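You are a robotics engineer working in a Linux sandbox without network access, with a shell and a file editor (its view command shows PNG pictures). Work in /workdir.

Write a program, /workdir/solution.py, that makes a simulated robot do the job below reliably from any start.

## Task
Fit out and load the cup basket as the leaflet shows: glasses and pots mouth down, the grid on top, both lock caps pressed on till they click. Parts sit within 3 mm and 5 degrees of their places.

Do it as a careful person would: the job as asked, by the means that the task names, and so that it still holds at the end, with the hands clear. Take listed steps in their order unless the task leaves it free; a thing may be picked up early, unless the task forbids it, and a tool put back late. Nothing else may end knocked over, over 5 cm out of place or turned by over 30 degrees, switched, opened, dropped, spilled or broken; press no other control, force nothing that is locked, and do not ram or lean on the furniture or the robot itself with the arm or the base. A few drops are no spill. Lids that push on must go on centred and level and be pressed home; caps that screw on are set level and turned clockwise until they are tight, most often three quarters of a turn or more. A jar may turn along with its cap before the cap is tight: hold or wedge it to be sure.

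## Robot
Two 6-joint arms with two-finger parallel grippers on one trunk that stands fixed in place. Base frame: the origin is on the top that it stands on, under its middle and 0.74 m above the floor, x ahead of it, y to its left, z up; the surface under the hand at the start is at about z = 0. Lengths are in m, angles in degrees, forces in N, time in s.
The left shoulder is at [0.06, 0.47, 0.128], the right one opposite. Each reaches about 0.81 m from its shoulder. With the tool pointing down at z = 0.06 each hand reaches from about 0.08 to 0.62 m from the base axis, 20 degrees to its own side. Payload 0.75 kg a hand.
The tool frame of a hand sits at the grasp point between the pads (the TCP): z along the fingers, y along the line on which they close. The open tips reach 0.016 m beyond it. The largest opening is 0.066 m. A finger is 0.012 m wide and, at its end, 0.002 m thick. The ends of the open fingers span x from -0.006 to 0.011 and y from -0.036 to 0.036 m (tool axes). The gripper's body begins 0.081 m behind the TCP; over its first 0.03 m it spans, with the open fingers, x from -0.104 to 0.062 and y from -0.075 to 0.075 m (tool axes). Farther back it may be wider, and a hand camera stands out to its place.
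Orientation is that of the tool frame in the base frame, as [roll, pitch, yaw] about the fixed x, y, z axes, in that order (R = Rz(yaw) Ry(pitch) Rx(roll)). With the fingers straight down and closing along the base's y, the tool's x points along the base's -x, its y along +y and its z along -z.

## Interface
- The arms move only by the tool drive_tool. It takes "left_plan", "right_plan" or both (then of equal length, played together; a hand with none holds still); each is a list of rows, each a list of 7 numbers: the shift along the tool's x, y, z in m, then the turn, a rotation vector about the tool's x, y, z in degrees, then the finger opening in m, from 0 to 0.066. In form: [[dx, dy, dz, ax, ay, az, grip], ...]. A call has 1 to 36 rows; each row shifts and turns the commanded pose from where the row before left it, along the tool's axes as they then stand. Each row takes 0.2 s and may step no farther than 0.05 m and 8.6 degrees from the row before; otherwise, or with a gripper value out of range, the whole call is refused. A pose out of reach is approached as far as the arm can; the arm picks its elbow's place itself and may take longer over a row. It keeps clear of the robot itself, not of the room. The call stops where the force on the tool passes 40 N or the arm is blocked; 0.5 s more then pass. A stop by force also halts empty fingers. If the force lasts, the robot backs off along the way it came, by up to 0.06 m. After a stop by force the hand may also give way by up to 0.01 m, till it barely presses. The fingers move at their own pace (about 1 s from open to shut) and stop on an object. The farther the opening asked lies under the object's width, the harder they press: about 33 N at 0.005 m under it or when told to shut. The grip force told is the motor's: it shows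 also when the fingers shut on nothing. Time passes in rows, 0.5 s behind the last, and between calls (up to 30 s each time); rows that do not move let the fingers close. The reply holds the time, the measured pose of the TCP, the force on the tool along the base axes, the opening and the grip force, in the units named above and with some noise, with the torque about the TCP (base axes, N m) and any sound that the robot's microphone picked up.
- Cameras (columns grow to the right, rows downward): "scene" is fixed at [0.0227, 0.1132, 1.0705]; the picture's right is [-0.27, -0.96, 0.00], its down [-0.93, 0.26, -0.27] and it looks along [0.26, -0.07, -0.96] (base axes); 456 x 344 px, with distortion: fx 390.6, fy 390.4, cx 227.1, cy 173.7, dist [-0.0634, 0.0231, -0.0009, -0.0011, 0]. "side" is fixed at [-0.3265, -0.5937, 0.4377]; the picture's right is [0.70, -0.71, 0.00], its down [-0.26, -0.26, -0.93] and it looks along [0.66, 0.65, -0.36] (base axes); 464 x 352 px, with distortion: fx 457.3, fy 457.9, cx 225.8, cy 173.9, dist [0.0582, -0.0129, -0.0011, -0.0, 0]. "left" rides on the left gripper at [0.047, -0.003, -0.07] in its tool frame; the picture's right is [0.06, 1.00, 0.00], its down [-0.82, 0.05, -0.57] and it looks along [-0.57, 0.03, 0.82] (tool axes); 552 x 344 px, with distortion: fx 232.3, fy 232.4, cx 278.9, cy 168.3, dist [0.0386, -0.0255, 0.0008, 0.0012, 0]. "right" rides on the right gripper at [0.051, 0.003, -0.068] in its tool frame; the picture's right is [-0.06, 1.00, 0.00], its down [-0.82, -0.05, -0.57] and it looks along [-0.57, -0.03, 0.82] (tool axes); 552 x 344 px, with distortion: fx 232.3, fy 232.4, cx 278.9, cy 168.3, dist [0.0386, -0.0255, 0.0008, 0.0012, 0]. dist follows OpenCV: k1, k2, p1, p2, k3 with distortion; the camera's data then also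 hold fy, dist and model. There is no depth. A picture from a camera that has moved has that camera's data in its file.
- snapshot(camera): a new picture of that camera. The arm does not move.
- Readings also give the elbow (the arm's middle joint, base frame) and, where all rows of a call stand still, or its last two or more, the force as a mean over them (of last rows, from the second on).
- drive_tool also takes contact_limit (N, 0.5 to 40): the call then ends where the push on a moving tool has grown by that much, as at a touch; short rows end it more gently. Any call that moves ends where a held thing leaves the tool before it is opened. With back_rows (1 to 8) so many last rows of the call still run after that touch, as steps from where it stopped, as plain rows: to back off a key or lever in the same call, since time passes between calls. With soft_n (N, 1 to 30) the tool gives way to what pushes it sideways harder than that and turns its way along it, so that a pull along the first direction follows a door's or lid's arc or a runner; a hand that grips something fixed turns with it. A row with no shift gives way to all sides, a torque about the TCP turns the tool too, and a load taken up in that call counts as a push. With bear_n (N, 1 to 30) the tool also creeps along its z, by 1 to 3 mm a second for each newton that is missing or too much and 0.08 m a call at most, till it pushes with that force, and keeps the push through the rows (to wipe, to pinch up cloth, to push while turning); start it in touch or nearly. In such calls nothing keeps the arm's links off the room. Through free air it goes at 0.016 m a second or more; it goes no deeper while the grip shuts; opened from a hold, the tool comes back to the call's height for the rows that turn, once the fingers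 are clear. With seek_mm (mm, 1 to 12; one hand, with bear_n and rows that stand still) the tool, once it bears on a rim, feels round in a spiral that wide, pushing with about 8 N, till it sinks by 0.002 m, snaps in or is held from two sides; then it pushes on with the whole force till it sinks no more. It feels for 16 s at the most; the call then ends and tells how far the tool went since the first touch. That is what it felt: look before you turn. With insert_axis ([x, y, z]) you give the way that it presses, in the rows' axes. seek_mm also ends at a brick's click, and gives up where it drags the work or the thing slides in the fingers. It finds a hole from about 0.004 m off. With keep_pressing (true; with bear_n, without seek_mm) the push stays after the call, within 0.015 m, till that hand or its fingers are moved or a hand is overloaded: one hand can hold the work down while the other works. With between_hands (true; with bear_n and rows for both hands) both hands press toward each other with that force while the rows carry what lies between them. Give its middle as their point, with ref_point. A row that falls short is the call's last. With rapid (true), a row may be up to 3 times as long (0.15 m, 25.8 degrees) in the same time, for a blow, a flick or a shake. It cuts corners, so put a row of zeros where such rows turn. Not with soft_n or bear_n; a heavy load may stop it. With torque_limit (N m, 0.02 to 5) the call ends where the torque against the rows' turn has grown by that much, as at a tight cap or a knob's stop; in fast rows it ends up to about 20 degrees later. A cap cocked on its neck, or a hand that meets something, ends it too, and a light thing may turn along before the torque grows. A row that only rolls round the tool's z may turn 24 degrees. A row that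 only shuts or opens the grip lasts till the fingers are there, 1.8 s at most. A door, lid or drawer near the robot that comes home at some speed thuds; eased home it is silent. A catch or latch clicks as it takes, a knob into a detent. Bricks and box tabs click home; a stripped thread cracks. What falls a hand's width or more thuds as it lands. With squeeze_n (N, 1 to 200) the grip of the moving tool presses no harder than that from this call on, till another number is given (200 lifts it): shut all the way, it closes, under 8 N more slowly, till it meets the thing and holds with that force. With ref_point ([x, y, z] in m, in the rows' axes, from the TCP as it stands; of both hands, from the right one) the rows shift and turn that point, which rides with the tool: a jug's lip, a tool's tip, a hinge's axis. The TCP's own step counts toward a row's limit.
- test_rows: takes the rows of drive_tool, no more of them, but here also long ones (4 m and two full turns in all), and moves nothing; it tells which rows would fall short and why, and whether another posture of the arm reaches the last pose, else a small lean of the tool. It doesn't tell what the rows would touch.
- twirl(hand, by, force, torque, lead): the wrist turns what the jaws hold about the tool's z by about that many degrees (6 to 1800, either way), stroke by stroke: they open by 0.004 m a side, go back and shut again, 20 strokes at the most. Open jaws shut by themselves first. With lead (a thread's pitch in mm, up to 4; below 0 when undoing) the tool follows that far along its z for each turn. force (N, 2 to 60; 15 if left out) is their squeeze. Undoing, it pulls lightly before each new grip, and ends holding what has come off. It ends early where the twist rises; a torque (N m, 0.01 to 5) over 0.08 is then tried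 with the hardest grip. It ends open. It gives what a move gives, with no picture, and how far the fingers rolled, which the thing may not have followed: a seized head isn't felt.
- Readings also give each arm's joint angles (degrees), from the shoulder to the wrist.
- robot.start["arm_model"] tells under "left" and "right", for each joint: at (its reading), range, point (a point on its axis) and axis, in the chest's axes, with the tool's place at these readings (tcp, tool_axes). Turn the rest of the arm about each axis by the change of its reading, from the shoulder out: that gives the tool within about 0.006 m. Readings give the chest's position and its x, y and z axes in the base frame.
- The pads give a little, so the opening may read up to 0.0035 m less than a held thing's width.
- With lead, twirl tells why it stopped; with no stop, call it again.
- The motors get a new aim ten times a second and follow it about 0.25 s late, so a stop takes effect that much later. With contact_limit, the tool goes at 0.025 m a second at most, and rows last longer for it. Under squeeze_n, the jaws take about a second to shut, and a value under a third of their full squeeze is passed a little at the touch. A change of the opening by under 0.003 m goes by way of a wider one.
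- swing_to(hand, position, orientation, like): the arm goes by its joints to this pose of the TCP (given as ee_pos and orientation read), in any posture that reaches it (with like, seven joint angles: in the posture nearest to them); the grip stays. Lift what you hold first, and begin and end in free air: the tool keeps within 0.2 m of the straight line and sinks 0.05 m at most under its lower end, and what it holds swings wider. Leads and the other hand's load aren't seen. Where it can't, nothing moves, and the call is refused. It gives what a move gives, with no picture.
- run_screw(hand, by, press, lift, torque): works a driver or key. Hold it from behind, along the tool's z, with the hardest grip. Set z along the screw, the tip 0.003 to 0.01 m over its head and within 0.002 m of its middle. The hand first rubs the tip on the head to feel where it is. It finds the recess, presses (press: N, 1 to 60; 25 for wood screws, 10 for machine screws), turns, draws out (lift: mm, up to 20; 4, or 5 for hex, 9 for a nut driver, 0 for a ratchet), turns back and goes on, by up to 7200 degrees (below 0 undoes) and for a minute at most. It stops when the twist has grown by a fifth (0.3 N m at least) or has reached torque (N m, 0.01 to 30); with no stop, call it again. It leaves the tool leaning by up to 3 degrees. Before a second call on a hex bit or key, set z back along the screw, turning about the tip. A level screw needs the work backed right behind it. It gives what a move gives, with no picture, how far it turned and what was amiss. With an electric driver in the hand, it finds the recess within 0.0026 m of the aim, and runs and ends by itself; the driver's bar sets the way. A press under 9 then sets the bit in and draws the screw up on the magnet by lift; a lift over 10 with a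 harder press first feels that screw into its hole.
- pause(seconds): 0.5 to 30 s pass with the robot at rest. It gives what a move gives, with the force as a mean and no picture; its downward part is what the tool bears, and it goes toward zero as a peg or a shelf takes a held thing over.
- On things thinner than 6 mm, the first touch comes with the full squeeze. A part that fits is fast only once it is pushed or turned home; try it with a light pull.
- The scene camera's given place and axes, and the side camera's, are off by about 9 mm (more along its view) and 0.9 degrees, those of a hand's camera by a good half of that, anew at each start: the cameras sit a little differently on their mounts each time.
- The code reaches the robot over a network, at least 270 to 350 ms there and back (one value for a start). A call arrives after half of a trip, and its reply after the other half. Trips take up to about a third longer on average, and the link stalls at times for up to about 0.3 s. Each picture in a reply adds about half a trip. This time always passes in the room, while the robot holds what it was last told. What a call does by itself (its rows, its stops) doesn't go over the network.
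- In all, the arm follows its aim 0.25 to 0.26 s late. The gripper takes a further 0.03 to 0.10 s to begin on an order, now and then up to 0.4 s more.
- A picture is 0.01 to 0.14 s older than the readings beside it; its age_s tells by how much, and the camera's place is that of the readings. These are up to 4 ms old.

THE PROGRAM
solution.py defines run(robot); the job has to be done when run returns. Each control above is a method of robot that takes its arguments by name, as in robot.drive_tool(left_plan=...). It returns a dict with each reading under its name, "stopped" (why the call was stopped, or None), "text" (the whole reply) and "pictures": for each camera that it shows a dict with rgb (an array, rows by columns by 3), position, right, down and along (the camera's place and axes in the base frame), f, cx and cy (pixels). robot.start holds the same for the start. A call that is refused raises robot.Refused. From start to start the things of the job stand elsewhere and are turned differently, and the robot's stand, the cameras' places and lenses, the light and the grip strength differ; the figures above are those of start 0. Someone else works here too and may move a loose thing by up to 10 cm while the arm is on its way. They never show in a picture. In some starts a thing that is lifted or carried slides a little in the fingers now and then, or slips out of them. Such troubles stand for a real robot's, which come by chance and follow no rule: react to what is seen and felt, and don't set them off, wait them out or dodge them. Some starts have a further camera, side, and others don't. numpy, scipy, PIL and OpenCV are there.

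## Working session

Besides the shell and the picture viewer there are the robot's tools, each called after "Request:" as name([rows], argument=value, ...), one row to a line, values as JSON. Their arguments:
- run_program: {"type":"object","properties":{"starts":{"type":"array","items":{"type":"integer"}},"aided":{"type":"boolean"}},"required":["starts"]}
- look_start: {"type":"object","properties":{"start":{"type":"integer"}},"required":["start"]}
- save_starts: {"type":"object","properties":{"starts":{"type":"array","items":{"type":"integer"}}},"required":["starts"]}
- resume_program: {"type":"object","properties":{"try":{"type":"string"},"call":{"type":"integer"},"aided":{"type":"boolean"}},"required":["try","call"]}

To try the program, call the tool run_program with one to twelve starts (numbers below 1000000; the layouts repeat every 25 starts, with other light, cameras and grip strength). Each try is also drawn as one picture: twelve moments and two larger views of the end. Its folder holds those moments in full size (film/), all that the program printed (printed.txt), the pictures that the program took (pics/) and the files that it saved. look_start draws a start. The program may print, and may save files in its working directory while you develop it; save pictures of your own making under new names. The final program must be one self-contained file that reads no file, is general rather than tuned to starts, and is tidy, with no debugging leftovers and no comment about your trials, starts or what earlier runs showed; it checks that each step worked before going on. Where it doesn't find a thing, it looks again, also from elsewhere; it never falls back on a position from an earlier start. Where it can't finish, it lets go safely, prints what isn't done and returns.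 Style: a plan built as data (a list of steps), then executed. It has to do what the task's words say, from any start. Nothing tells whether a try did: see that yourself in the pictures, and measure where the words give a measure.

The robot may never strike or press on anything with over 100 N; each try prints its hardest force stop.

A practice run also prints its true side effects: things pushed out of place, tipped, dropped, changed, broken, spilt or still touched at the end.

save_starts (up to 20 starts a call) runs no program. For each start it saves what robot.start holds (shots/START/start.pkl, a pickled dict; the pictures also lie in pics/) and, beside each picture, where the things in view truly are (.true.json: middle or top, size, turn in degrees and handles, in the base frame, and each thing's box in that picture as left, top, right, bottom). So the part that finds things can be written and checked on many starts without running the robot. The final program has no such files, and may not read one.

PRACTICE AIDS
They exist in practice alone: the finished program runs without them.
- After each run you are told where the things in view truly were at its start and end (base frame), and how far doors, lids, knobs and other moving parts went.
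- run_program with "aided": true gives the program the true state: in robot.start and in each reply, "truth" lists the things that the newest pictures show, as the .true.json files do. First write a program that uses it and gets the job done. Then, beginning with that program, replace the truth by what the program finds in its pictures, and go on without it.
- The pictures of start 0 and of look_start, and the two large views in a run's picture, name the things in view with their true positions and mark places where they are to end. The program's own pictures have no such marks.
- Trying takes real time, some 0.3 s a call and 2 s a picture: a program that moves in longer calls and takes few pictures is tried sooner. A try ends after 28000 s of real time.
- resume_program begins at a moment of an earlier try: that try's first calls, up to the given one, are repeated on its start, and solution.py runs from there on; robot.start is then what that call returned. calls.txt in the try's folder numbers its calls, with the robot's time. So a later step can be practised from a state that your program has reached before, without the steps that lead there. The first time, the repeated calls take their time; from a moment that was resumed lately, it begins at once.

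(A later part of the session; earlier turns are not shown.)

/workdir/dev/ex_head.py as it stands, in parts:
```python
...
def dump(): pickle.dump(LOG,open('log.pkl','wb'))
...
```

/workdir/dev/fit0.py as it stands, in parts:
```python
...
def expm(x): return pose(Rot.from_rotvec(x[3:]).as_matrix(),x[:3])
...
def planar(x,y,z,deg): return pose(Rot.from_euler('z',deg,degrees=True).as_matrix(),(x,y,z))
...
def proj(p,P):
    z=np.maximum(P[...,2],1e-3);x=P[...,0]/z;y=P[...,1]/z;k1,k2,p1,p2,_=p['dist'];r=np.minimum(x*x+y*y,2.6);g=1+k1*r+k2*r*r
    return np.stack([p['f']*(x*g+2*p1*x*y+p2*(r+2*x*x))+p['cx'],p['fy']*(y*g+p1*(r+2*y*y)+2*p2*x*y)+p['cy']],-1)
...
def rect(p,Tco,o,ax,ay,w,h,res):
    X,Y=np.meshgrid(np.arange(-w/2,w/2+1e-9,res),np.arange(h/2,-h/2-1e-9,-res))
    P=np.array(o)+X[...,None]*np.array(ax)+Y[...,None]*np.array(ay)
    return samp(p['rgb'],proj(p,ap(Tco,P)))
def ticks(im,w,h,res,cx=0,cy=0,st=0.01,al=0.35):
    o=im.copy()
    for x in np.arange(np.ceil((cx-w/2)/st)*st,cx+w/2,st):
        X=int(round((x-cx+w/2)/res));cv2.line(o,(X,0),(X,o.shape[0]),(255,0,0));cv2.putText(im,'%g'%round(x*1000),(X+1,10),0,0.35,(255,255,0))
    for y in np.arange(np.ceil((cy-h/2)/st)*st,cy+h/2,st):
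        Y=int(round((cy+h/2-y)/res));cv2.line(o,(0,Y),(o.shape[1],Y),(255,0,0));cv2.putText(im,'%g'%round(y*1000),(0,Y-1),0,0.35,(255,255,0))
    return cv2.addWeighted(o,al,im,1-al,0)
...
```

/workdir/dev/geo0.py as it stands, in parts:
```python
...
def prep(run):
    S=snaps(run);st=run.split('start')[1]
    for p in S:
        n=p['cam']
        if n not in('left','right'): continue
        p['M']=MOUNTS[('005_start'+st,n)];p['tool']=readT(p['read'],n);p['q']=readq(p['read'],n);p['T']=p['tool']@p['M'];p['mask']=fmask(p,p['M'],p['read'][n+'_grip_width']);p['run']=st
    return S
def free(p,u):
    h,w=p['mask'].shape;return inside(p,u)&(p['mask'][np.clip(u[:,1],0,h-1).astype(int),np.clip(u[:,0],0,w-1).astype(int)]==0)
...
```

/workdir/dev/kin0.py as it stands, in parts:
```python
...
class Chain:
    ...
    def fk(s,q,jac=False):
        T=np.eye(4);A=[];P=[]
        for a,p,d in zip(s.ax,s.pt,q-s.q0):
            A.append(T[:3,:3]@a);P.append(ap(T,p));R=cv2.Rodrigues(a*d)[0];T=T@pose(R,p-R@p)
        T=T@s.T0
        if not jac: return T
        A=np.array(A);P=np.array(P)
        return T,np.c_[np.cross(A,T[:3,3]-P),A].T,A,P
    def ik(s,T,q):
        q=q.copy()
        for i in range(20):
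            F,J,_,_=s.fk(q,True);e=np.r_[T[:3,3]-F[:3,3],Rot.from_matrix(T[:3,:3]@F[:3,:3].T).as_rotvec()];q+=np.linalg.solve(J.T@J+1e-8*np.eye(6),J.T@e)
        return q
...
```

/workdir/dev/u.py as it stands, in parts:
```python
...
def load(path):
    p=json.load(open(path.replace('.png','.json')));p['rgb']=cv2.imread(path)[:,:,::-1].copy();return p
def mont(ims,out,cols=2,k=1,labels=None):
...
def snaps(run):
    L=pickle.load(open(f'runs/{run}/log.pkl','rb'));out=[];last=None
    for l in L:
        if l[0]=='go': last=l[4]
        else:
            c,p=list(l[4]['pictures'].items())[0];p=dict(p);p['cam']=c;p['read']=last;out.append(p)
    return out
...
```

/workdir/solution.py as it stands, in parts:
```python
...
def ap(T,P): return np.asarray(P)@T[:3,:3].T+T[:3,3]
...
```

```bash
cd /workdir/dev && cat kid.py kid2.py kid3.py fing.py; cd ..; ls start0/pics; cat shots/10/pics/*scene*.true.json | head -100; ls shots/10/pics shots/3/pics; cat shots/3/pics/*scene*.true.json
```

```text
import sys;sys.path.insert(0,'dev')
from geo0 import *
np.set_printoptions(precision=2)
st=pickle.load(open('shots/10/start.pkl','rb'));C={n:Chain(st['arm_model'][n]) for n in ('left','right')}
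def grav(c,q):
    T,J,A,P=c.fk(q,True);cs=[(1,(P[1]+P[2])/2,.9),(2,(P[2]+P[4])/2,.7),(5,P[4]+T[:3,2]*.08,.7),(5,ap(T,(-.08,0,-.1)),.1)]
    return np.array([sum(m*9.81*np.cross(x-P[j],[0,0,-1])@A[j] for k,x,m in cs if k>=j) for j in range(6)])
def ident(W,n,B,show=False):
    for p in W: p['qr']=C[n].ik(p['tool'],p['q']);p['tau']=grav(C[n],p['qr'])
    def res(x,sd):
        r=[]
        for p in W:
            Tm=B@expm(x[:6]/1000)@inv(p['Tco'])@inv(p['M'])@expm(x[6:12]/1000);Tk=C[n].fk(p['qr']+(x[12:18]+x[18:24]*p['tau'])/1000)
            r.append(np.r_[(Tm-Tk)[:3,3]*1000,Rot.from_matrix(Tm[:3,:3]@Tk[:3,:3].T).as_rotvec()*200])
        return np.r_[np.ravel(r),0.2*x/sd]
    for nm,sd in (('base',[30]*6+[1e-3]*18),('base+mount',[30]*6+[1,1,1,30,30,30]+[1e-3]*12),('planar+off',[30,30,.01,.01,.01,30]+[.5,.1,.5,1,1,1]+[30]*6+[1e-3]*6),('planar+off+flex',[30,30,.01,.01,.01,30]+[.5,.1,.5,1,1,1]+[30]*12),('all',[30]*6+[3,3,3,30,30,30]+[30]*12)):
        s=least_squares(res,np.zeros(24),args=(np.array(sd),),max_nfev=6,x_scale=100.);r=s.fun[:-24].reshape(-1,6);print('  ',nm.ljust(16),'rms',r.std(0),s.x.round(1)[np.array(sd)>.02])
    if show: print(r)
if __name__=='__main__':
  th,V=pickle.load(open('dev/bask.pkl','rb'));B=planar(.384,.018,.002,93)
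  for run in ('10','60'):
    for n in ('left','right'):
        print(run,n);ident([p for p in V if p['run']==run and p['cam']==n][:-10],n,B)
import sys;sys.path.insert(0,'dev')
from kid import *
from bask import model,boxes,gray
th=np.array([11.11,11.75,3.3,3.6,4,40.65,104,98,100,94.1,72,103.1,122,21.9]);m=model(th);bx=boxes(th)
def fmodel(g):
    L=[]
    for s in (1,-1):
        f=lambda x,y,z:(x-.9,s*(y+g*500),z)
        L+=[(f(-1.5,.25,13),f(-20.71,5.62,-40),(0,s,0),24,0),(f(9.95,3.03,13),f(18.88,22.94,-32),(-1,0,0),24,0),(f(7,-.05,15.65),f(0,-.09,15.56),(0,s,0),6,0)]
    return segs(L)
def mount(p,g,M0):
    ch=cv2.GaussianBlur(np.log(gray(p)+10),(0,0),1.2);P,Tn,O,_=fmodel(g);u,nn=normals(p,inv(M0),P,Tn,O)
    D=np.stack(np.meshgrid(*[np.arange(-.014,.0141,.001)]*3),-1).reshape(-1,3)
    U=proj(p,ap(inv(M0),P)[None]-D[:,None]);sc=np.clip(samp(ch,U-2*nn)-samp(ch,U+2*nn),-.3,.3).mean(1);x=np.r_[D[sc.argmax()]*1000,0,0,0]
    for R in (5,3,2):
        u,nn=normals(p,inv(M0@expm(x/1000)),P,Tn,O);o,s=search(gray(p),u,nn,R);ok=(s>8)&inside(p,u);mm=u+o[:,None]*nn
        x,rs,_=gn([(np.arange(6),lambda x:((proj(p,ap(inv(M0@expm(x/1000)),P))-mm)*nn).sum(1)[ok])],x,np.zeros(6),np.array([3,3,5,6,6,6.]),3,R/6)
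    return M0@expm(x/1000)
def lock(p,T):
    ch=gray(p);v=~hidden(inv(T)[:3,3],m[0],bx)
    T=max((refine(p,ch,t,m,bx) for t in coarse(p,ch,T,*[a[v] for a in m[:3]],rad=36,K=2)),key=lambda r:r[1])[0]
    T=max((T@pose(p=(i*th[0]/1000,j*th[1]/1000,0)) for i in range(-2,3) for j in range(-2,3)),key=lambda t:score(p,ch,t,m,bx)[0])
    p['Tco'],_,p['q_']=refine(p,ch,T,m,bx)
def find_basket(p):
    r=.002;im=np.log(rect(p,inv(Tcam(p)),(.35,0,.0425),(1,0,0),(0,-1,0),.6,.7,r).mean(2).astype(np.float32)+10);im=np.clip(im-cv2.GaussianBlur(im,(0,0),3),-.15,.15);best=(-9,)
    for yaw in range(0,180,2):
        t=np.zeros((161,161),np.uint8);c=ap(planar(0,0,0,yaw),np.array([[1,1,0],[1,-1,0],[-1,-1,0],[-1,1,0]])*[.102,.096,0])[:,:2]/r+80;cv2.polylines(t,[(c*16).astype(np.int32)],True,255,1,cv2.LINE_AA,4)
        s=cv2.matchTemplate(im,(t/t.sum()).astype(np.float32),cv2.TM_CCORR);y,x=np.unravel_index(s.argmax(),s.shape)
        best=max(best,(s.max(),.05+(x+80)*r,-.35+(y+80)*r,yaw))
    return best
if __name__=='__main__':
  out={}
  for s in [0,1,2,3,4,5,7,9,12,13,14,16]:
    S=snaps(f'006_start{s}');b=find_basket(S[0]);B=planar(b[1],b[2],.002,b[3]);print(s,np.array(b))
    for n,k,W in (('left',1,S[3:18]),('right',2,S[18:33])):
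        M=mount(S[k],.066,inv(readT(S[k]['read'],n))@Tcam(S[k]))
        for p in W: p['M']=M;p['tool']=readT(p['read'],n);p['q']=readq(p['read'],n);p['T']=p['tool']@M;p['mask']=fmask(p,M,.066)
        for p in W[3:]: lock(p,inv(p['T'])@B)
        print(np.array([p['q_'] for p in W[3:]]))
        if s==1 and n=='left': mont([draw(p,[proj(p,ap(inv(p['T'])@B,m[0][m[3]>0])),proj(p,ap(p['Tco'],m[0]))],1.5) for p in W[3:5]],'v/a.png')
        G=[p for p in W[3:] if p['q_']>.88]
        if not G: continue
        E=np.array([logm(inv(p['tool'])@B@inv(p['Tco'])@inv(M)) for p in G]);print(n,len(G),'err mm',E[:,:3].mean(0)*1000,'deg',np.degrees(np.linalg.norm(E[:,3:],axis=1)).mean().round(1))
    out[s]=(B,[{k:v for k,v in p.items() if k not in('rgb','mask')} for p in S])
  pickle.dump(out,open('dev/kid2.pkl','wb'))
import sys;sys.path.insert(0,'dev')
from kid import *
out=pickle.load(open('dev/kid2.pkl','rb'))
for s in (0,2,5,9,13,14):
    B,S=out[s]
    for n in ('left','right'):
        W=[p for p in S if p['cam']==n and p.get('q_',0)>.93];print(s,n,len(W));ident(W,n,B)
import sys;sys.path.insert(0,'dev')
from kin0 import *
cams=[];Ms={'left':[],'right':[]}
for s in range(1,20):
    d=pickle.load(open(f'shots/{s}/start.pkl','rb'))
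    for n in Ms: Ms[n].append(inv(readT(d,n))@Tcam(d['pictures'][n]))
M0={n:pose(Rot.from_matrix([m[:3,:3] for m in Ms[n]]).mean().as_matrix(),np.median([m[:3,3] for m in Ms[n]],0)) for n in Ms};print(M0)
for r in ('005_start10','005_start35','005_start60'):
    S=snaps(r)
    for n,ii in (('left',range(6)),('right',range(7,13))): cams.append((r,n,[(S[i],S[i]['read'][n+'_grip_width']) for i in ii]))
for s in range(20):
    d=pickle.load(open(f'shots/{s}/start.pkl','rb'))
    for n in Ms: cams.append((s,n,[(d['pictures'][n],d[n+'_grip_width'])]))
th=np.array([-2,0,-20,3, 8,2,20,24, 0,15.4,0,15.0])
th0=th.copy()
def model(th,g):
    segs=[((th[0],th[1],15),(th[2],th[3],-40),(0,-1,0),24),((th[4],th[5],15),(th[6],th[7],-32),(1,0,0),24),((8,th[8],th[9]),(-2,th[10],th[11]),(0,-1,0),6)]
    P=[];Tn=[];O=[]
    for sg in (1,-1):
        for a,b,o,n in segs:
            f=lambda v:np.array([v[0],sg*(v[1]+g*500),v[2]])/1000
            t=np.linspace(.05 if n>6 else .2,.95 if n>6 else .8,n)[:,None];P.append(f(a)+t*(f(b)-f(a)));Tn.append(np.tile(f(b)-f(a),(n,1))*20);O.append(np.tile(np.array(o)*[1,sg,1],(n,1)))
    return [np.vstack(x) for x in (P,Tn,O)]
X=np.zeros((len(cams),6))
gray=lambda p:p['rgb'].astype(np.float32).mean(2)
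# coarse
for c,(r,n,vs) in enumerate(cams):
    p,g=vs[0];ch=cv2.GaussianBlur(np.log(gray(p)+10),(0,0),1.2);P,Tn,O=model(th,g);u,nn=normals(p,inv(M0[n]),P,Tn,O)
    D=np.stack(np.meshgrid(*[np.arange(-.011,.0111,.001)]*3),-1).reshape(-1,3)
    U=proj(p,ap(inv(M0[n]),P)[None]-D[:,None]);sc=np.clip(samp(ch,U+2*nn)-samp(ch,U-2*nn),-.3,.3).mean(1);X[c,:3]=D[sc.argmax()]
for R in (5,4,2,2):
    obs=[]
    for c,(r,n,vs) in enumerate(cams):
        for p,g in vs:
            P,Tn,O=model(th,g);u,nn=normals(p,inv(M0[n]@expm(X[c])),P,Tn,O);o,s=search(gray(p),u,nn,R,-1);ok=(s>8)&inside(p,u)
            obs.append((c,n,p,g,u+o[:,None]*nn,nn,ok))
    blocks=[(np.r_[:12,12+6*c:18+6*c],lambda x,n=n,p=p,g=g,m=m,nn=nn,ok=ok:((proj(p,ap(inv(M0[n]@expm(x[12:]/1000)),model(x[:12],g)[0]))-m)*nn).sum(1)[ok]) for c,n,p,g,m,nn,ok in obs]
    x,rs,sd=gn(blocks,np.r_[th,X.ravel()*1000],np.r_[th0,X.ravel()*0],np.r_[[5]*12,[3,3,3,6,6,6]*len(cams)],3,R/6);th=x[:12];X=x[12:].reshape(-1,6)/1000
    print(R,th.round(2),np.median(abs(np.concatenate(rs))))
print(sd[:18])
print((X*1000)[:12].round(1),(X*1000).mean(0),(X*1000).std(0))
pickle.dump({(r,n):M0[n]@expm(X[c]) for c,(r,n,_) in enumerate(cams)},open('dev/mounts.pkl','wb'));print(X[26:28]*1000)
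mont([draw(o[2],[proj(o[2],ap(inv(M0[o[1]]@expm(X[o[0]])),model(th,o[3])[0]))],1.5) for o in [obs[i] for i in (0,5,38,41)]],'v/a.png',2)
000_left.json
000_left.png
000_right.json
000_right.png
000_scene.json
000_scene.png
000_side.json
000_side.png
{"time_s": 0.0, "things": [{"name": "cup basket", "centre": [0.384, 0.018, 0.048], "size": [0.244, 0.196, 0.092], "yaw": 93.0, "tilt": 0, "foot_top_z": [0.002, 0.094], "box": [174, 142, 247, 220]}, {"name": "long divider", "centre": [0.462, 0.312, 0.03], "size": [0.198, 0.004, 0.046], "yaw": -105.0, "tilt": 0, "foot_top_z": [0.007, 0.053], "box": [197, 245, 205, 309]}, {"name": "cross divider", "centre": [0.52, 0.296, 0.03], "size": [0.186, 0.004, 0.046], "yaw": -105.0, "tilt": 0, "foot_top_z": [0.007, 0.053], "box": [178, 245, 187, 305]}, {"name": "long divider", "centre": [0.491, 0.304, 0.03], "size": [0.198, 0.004, 0.046], "yaw": -105.0, "tilt": 0, "foot_top_z": [0.007, 0.053], "box": [187, 244, 196, 308]}, {"name": "cross divider", "centre": [0.549, 0.288, 0.03], "size": [0.186, 0.004, 0.046], "yaw": -105.0, "tilt": 0, "foot_top_z": [0.007, 0.053], "box": [168, 244, 178, 304]}, {"name": "shot glass", "centre": [0.229, -0.075, 0.033], "size": [0.048, 0.046, 0.062], "yaw": 57.0, "tilt": 180, "foot_top_z": [0.002, 0.064], "box": [244, 139, 258, 156]}, {"name": "shot glass", "centre": [0.38, -0.351, 0.033], "size": [0.048, 0.046, 0.062], "yaw": 88.0, "tilt": 180, "foot_top_z": [0.002, 0.064], "box": [187, 69, 201, 89]}, {"name": "shot glass", "centre": [0.478, -0.257, 0.033], "size": [0.048, 0.046, 0.062], "yaw": 90.0, "tilt": 180, "foot_top_z": [0.002, 0.064], "box": [163, 99, 178, 118]}, {"name": "sauce pot", "centre": [0.244, -0.225, 0.03], "size": [0.048, 0.046, 0.056], "yaw": 68.0, "tilt": 180, "foot_top_z": [0.002, 0.058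], "box": [231, 98, 245, 115]}, {"name": "sauce pot", "centre": [0.395, -0.191, 0.03], "size": [0.048, 0.046, 0.056], "yaw": 85.0, "tilt": 180, "foot_top_z": [0.002, 0.058], "box": [190, 114, 205, 132]}, {"name": "sauce pot", "centre": [0.488, -0.343, 0.03], "size": [0.048, 0.046, 0.056], "yaw": 57.0, "tilt": 180, "foot_top_z": [0.002, 0.058], "box": [156, 77, 171, 95]}, {"name": "cream pot", "centre": [0.266, -0.368, 0.031], "size": [0.048, 0.046, 0.058], "yaw": 63.0, "tilt": 180, "foot_top_z": [0.002, 0.06], "box": [219, 64, 232, 79]}, {"name": "cream pot", "centre": [0.367, -0.271, 0.031], "size": [0.048, 0.046, 0.058], "yaw": 99.0, "tilt": 180, "foot_top_z": [0.002, 0.06], "box": [194, 91, 208, 109]}, {"name": "cream pot", "centre": [0.468, -0.164, 0.031], "size": [0.048, 0.046, 0.058], "yaw": 116.0, "tilt": 180, "foot_top_z": [0.002, 0.06], "box": [170, 125, 184, 143]}, {"name": "cover grid", "centre": [0.257, 0.328, 0.017], "size": [0.248, 0.176, 0.03], "yaw": -3.0, "tilt": 0, "foot_top_z": [0.002, 0.032], "box": [226, 241, 305, 302]}, {"name": "lock cap", "centre": [0.232, -0.294, 0.011], "size": [0.022, 0.022, 0.018], "yaw": -75.0, "tilt": 0, "foot_top_z": [0.002, 0.02], "box": [235, 85, 241, 93]}]}shots/10/pics:
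000_left.json
000_left.png
000_left.true.json
000_right.json
000_right.png
000_right.true.json
000_scene.json
000_scene.png
000_scene.true.json
000_side.json
000_side.png
000_side.true.json

shots/3/pics:
000_left.json
000_left.png
000_right.json
000_right.png
000_scene.json
000_scene.png
000_side.json
000_side.pngcat: 'shots/3/pics/*scene*.true.json': No such file or directory
```

View /workdir/start0/pics/000_side.png

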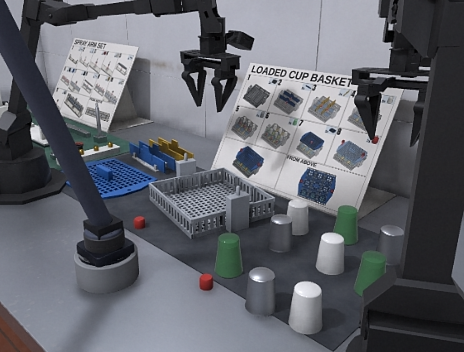

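```bash
cd /workdir && python3 -c "
import sys;sys.path.insert(0,'dev')
from u import *
S=snaps('004_start10')
print(len(S),[ (i,p['cam']) for i,p in enumerate(S)])
mont([S[i]['rgb'][::-1,::-1] for i in range(10,26)],'v/a.png',4,0.9,list(range(10,26)))
"
```

```text
33 [(0, 'scene'), (1, 'side'), (2, 'right'), (3, 'right'), (4, 'right'), (5, 'right'), (6, 'right'), (7, 'right'), (8, 'right'), (9, 'right'), (10, 'right'), (11, 'right'), (12, 'right'), (13, 'right'), (14, 'right'), (15, 'left'), (16, 'left'), (17, 'left'), (18, 'left'), (19, 'left'), (20, 'left'), (21, 'left'), (22, 'left'), (23, 'left'), (24, 'left'), (25, 'left'), (26, 'left'), (27, 'left'), (28, 'left'), (29, 'left'), (30, 'left'), (31, 'left'), (32, 'left')]
```

View /workdir/v/a.png

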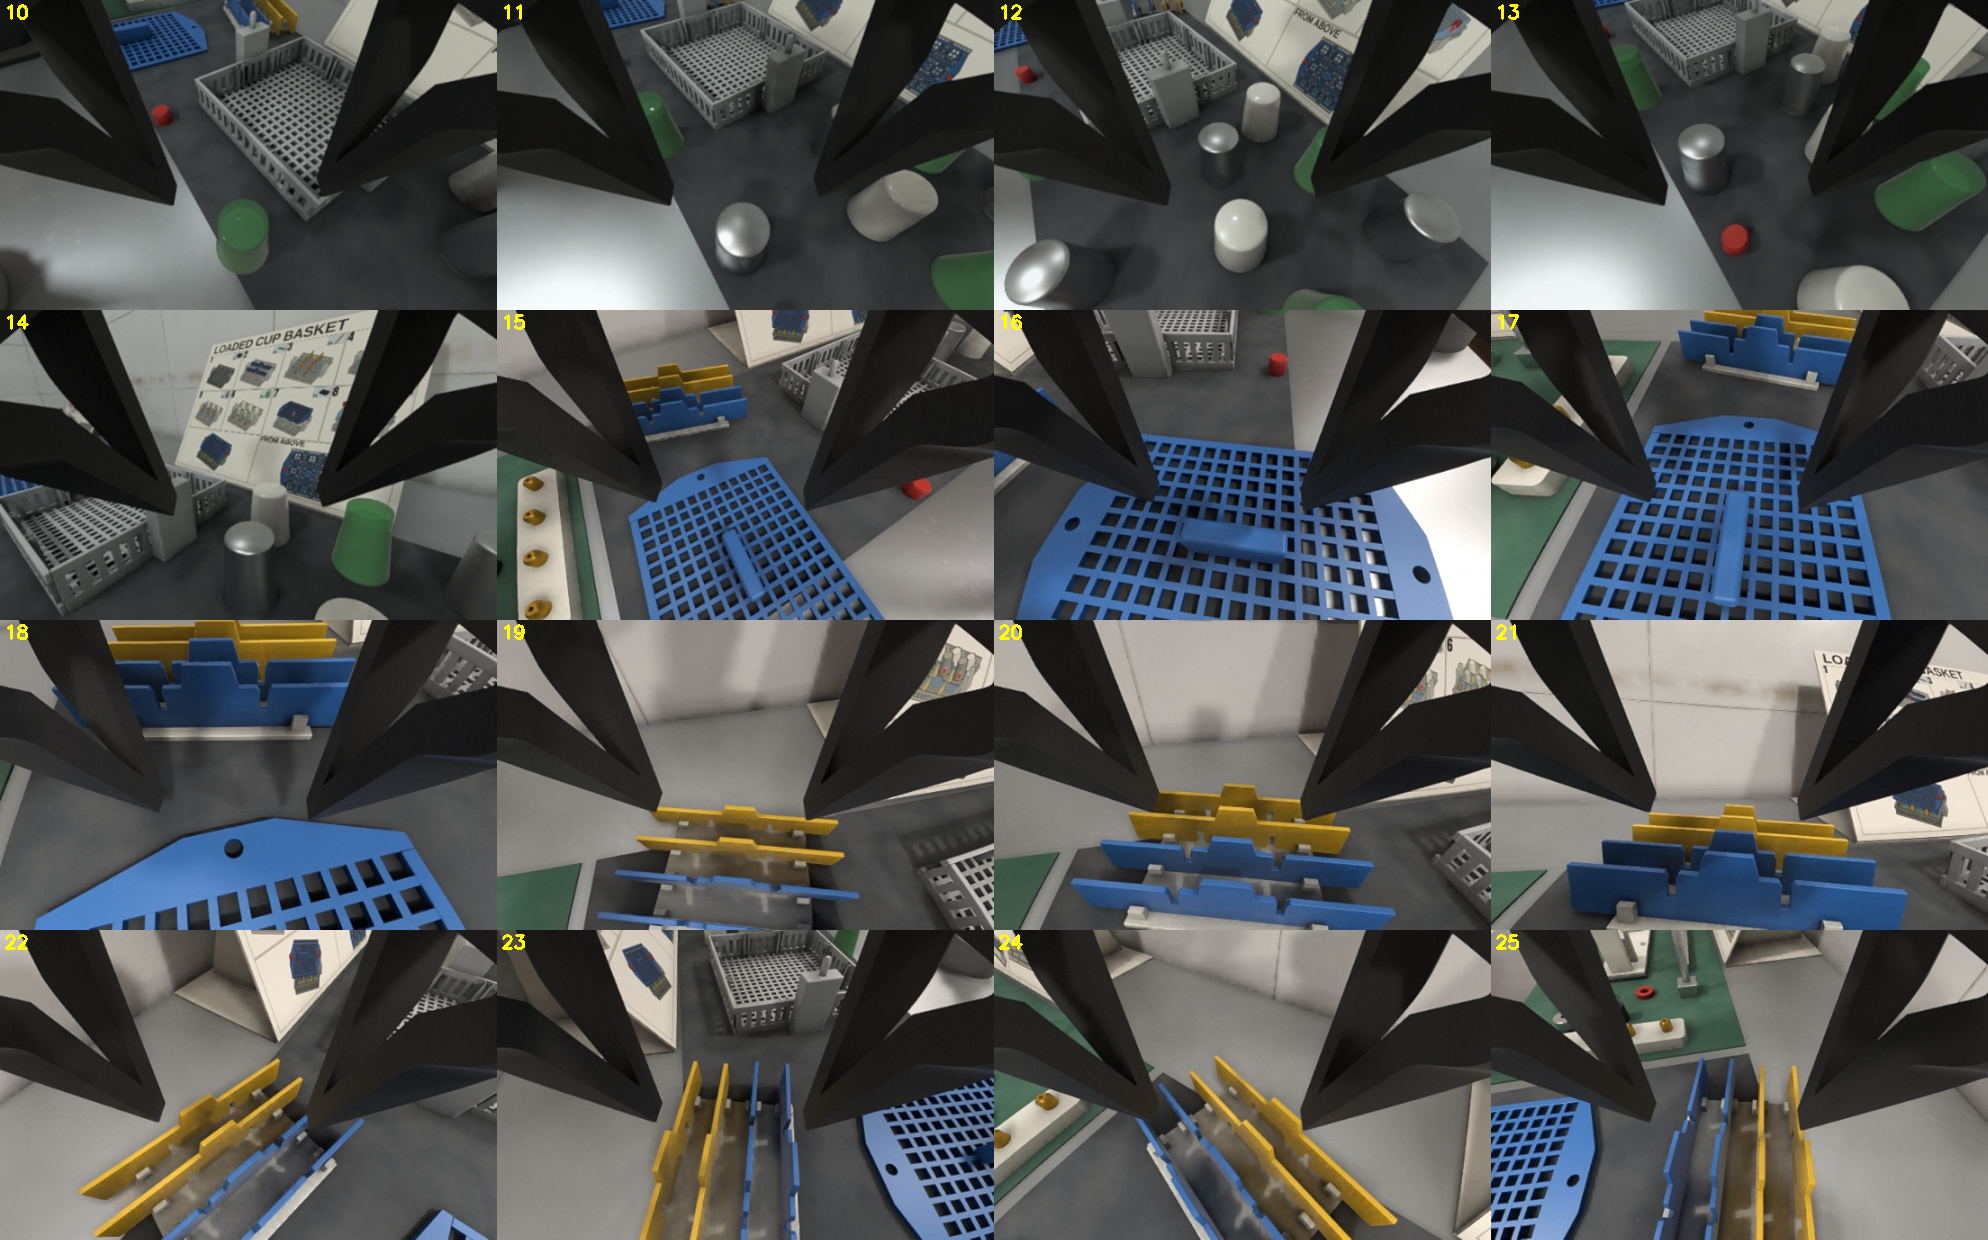

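```bash
cd /workdir && cat > dev/cal10.py <<'E'
import sys;sys.path.insert(0,'dev')
from kid import *
th,V=pickle.load(open('dev/bask.pkl','rb'));B=planar(.384,.018,.002,93)
W=[p for p in V if p['run']=='10']
for p in W: p['qr']=C[p['cam']].ik(p['tool'],p['q'])
def res(x):
    r=[]
    for p in W:
        n=p['cam'];o=3+12*(n=='right')
        Tm=B@planar(x[0]/1000,x[1]/1000,0,np.degrees(x[2]/1000))@inv(p['Tco'])@inv(p['M'])@expm(x[o:o+6]/1000);Tk=C[n].fk(p['qr']+x[o+6:o+12]/1000)
        r.append(np.r_[(Tm-Tk)[:3,3]*1000,Rot.from_matrix(Tm[:3,:3]@Tk[:3,:3].T).as_rotvec()*200])
    return np.r_[np.ravel(r),0.2*x/np.array([1,1,8]+([.5,.1,.5,2,2,2]+[6,6,6,40,40,40])*2)]
s=least_squares(res,np.zeros(27),max_nfev=8,x_scale=100.);x=s.x;print(len(W),x,s.fun[:-27].reshape(-1,6).std(0))
S=prep('004_start10')+prep('005_start10')
for p in S:
    n=p['cam']
    if n in C:
        o=3+12*(n=='right');p['T']=C[n].fk(C[n].ik(p['tool'],p['q'])+x[o+6:o+12]/1000)@inv(expm(x[o:o+6]/1000))@p['M']
B=B@planar(x[0]/1000,x[1]/1000,0,np.degrees(x[2]/1000))
pickle.dump((B,S),open('dev/s10.pkl','wb'))
D=planar(.462,.312,.007,-105);r=.00015
ims=[ticks(rect(S[i],inv(S[i]['T'])@D,(0,y-.002,.023),(1,0,0),(0,0,1),.22,.07,r),.22,.07,r,0,.023,al=.2) for i,y in ((21,0),(18,0),(20,.06),(19,.06))]
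mont(ims,'v/a.png',1)
E
python3 dev/cal10.py
```

```text
67 [  2.53   1.95  10.39   1.02   0.15  -1.07  -2.05   2.75   0.08   2.31   1.99  -2.21 -19.47  20.66  31.29   1.01  -0.05   0.09   0.14   3.08   0.     6.46
   6.16  -2.42  -3.79  -3.65  -3.61] [0.18 0.19 0.22 0.2  0.26 0.2 ]
```

View /workdir/v/a.png

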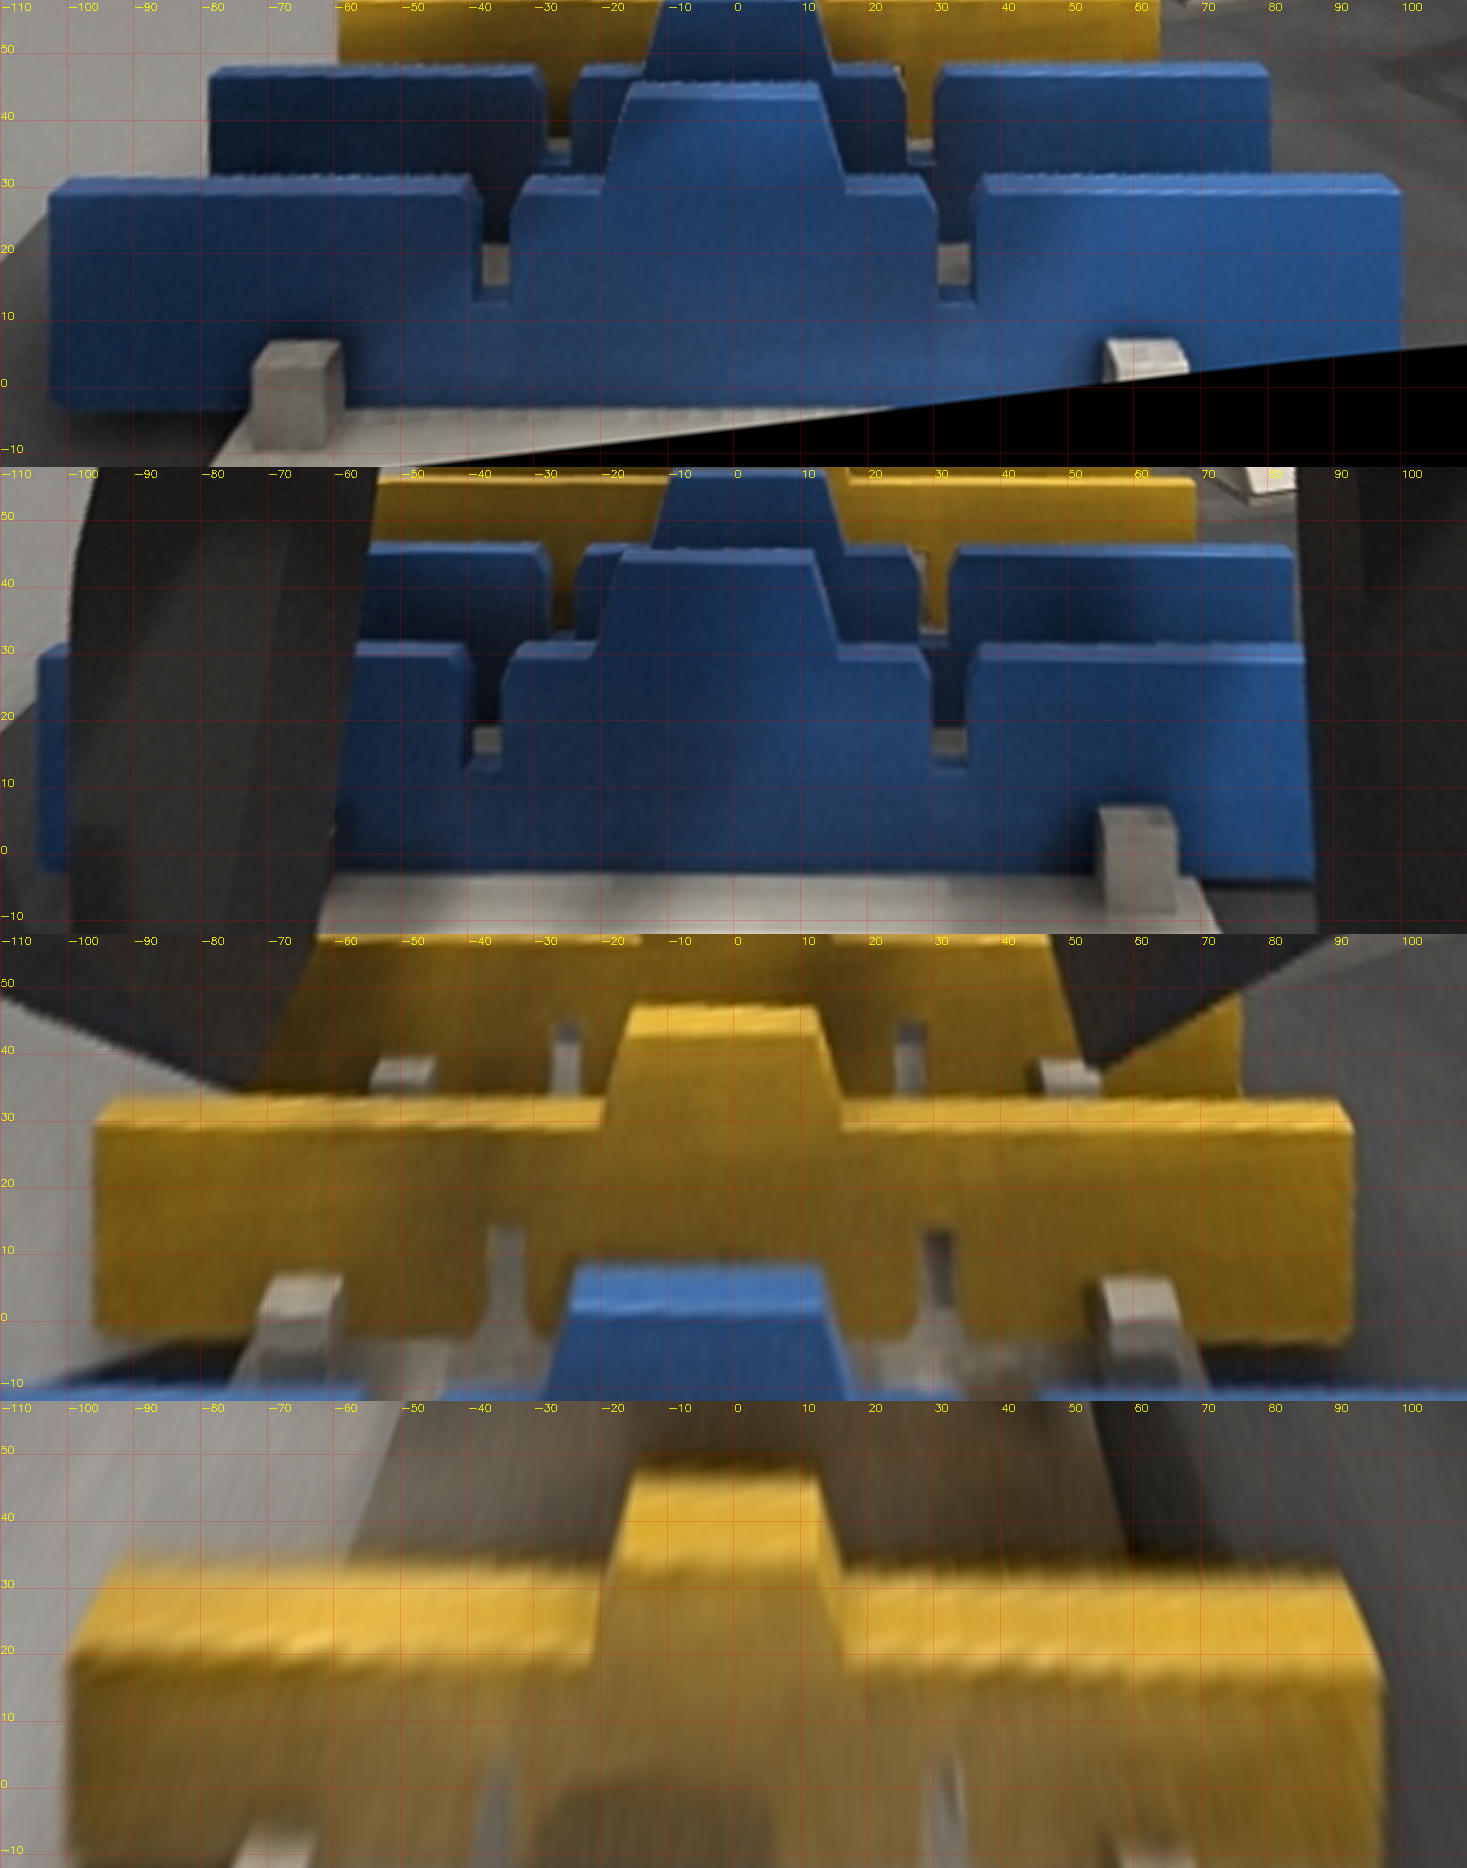

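```bash
cd /workdir && cat > /tmp/a.py <<'E'
import sys;sys.path.insert(0,'dev')
from geo0 import *
th,V=pickle.load(open('dev/bask.pkl','rb'))
def best(pt,nrm,k=3,mind=.3):
    sc=[]
    for i,p in enumerate(V):
        c=inv(p['Tco'])[:3,3];d=c-pt;L=np.linalg.norm(d);u=proj(p,ap(p['Tco'],np.array(pt)+np.array([[0,0,0],[0,0,.015],[0,0,-.015],[.01,.01,0],[-.01,-.01,0]])))
        if free(p,u).all(): sc.append(((d@nrm)/L/ap(p['Tco'],pt)[2],i))
    return [i for s,i in sorted(sc)[::-1][:k]]
r=.00012;ims=[]
for s in (1,-1):
  for t in (1,-1):
    pt=np.array([s*.096,t*.032,.025]);i=best(pt,np.array([-s,0,0]),1)[0];print(i,inv(V[i]['Tco'])[:3,3]-pt)
    ims.append(ticks(rect(V[i],V[i]['Tco'],pt,(0,1,0),(0,0,1),.04,.05,r),.04,.05,r,t*.032,.025,st=.005,al=.15))
for s in (1,-1):
  for t in (1,-1):
    pt=np.array([t*.034,s*.090,.025]);i=best(pt,np.array([0,-s,0]),1)[0];print(i,inv(V[i]['Tco'])[:3,3]-pt)
    ims.append(ticks(rect(V[i],V[i]['Tco'],pt,(1,0,0),(0,0,1),.04,.05,r),.04,.05,r,t*.034,.025,st=.005,al=.15))
for s in (1,-1):
  for t in (1,-1):
    pt=np.array([s*.096,t*.032,.038]);i=best(pt,np.array([0,0,1]),1)[0];print(i,inv(V[i]['Tco'])[:3,3]-pt)
    ims.append(ticks(rect(V[i],V[i]['Tco'],pt,(1,0,0),(0,1,0),.04,.05,r),.04,.05,r,pt[0],pt[1],st=.005,al=.15))
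for s in (1,-1):
    pt=np.array([s*.113,0,.08])
    for i in best(pt,np.array([s,0,0]),2):
        d=inv(V[i]['Tco'])[:3,3]-pt;print(i,d);a=np.cross([0,0,1],d);a/=np.linalg.norm(a)
        ims.append(ticks(rect(V[i],V[i]['Tco'],pt,a,(0,0,1),.04,.05,r),.04,.05,r,0,pt[2],st=.005,al=.15))
mont(ims,'v/a.png',4)
E
python3 /tmp/a.py
```

```text
100 [-0.1546  0.0172  0.1455]
109 [-0.1883  0.1012  0.1376]
67 [ 0.2021 -0.0248  0.1565]
67 [0.2021 0.0392 0.1565]
95 [-0.0732 -0.09    0.1636]
103 [-0.1086 -0.0801  0.1886]
68 [0.023  0.1876 0.1551]
99 [0.0135 0.1968 0.1266]
72 [0.0252 0.0345 0.1943]
133 [0.0527 0.0643 0.1382]
106 [0.0141 0.0574 0.1221]
112 [0.0029 0.0951 0.1311]
10 [0.0724 0.009  0.0835]
80 [0.0972 0.0607 0.1094]
101 [-0.0609  0.0397  0.1345]
45 [-0.0667  0.048   0.1423]
```

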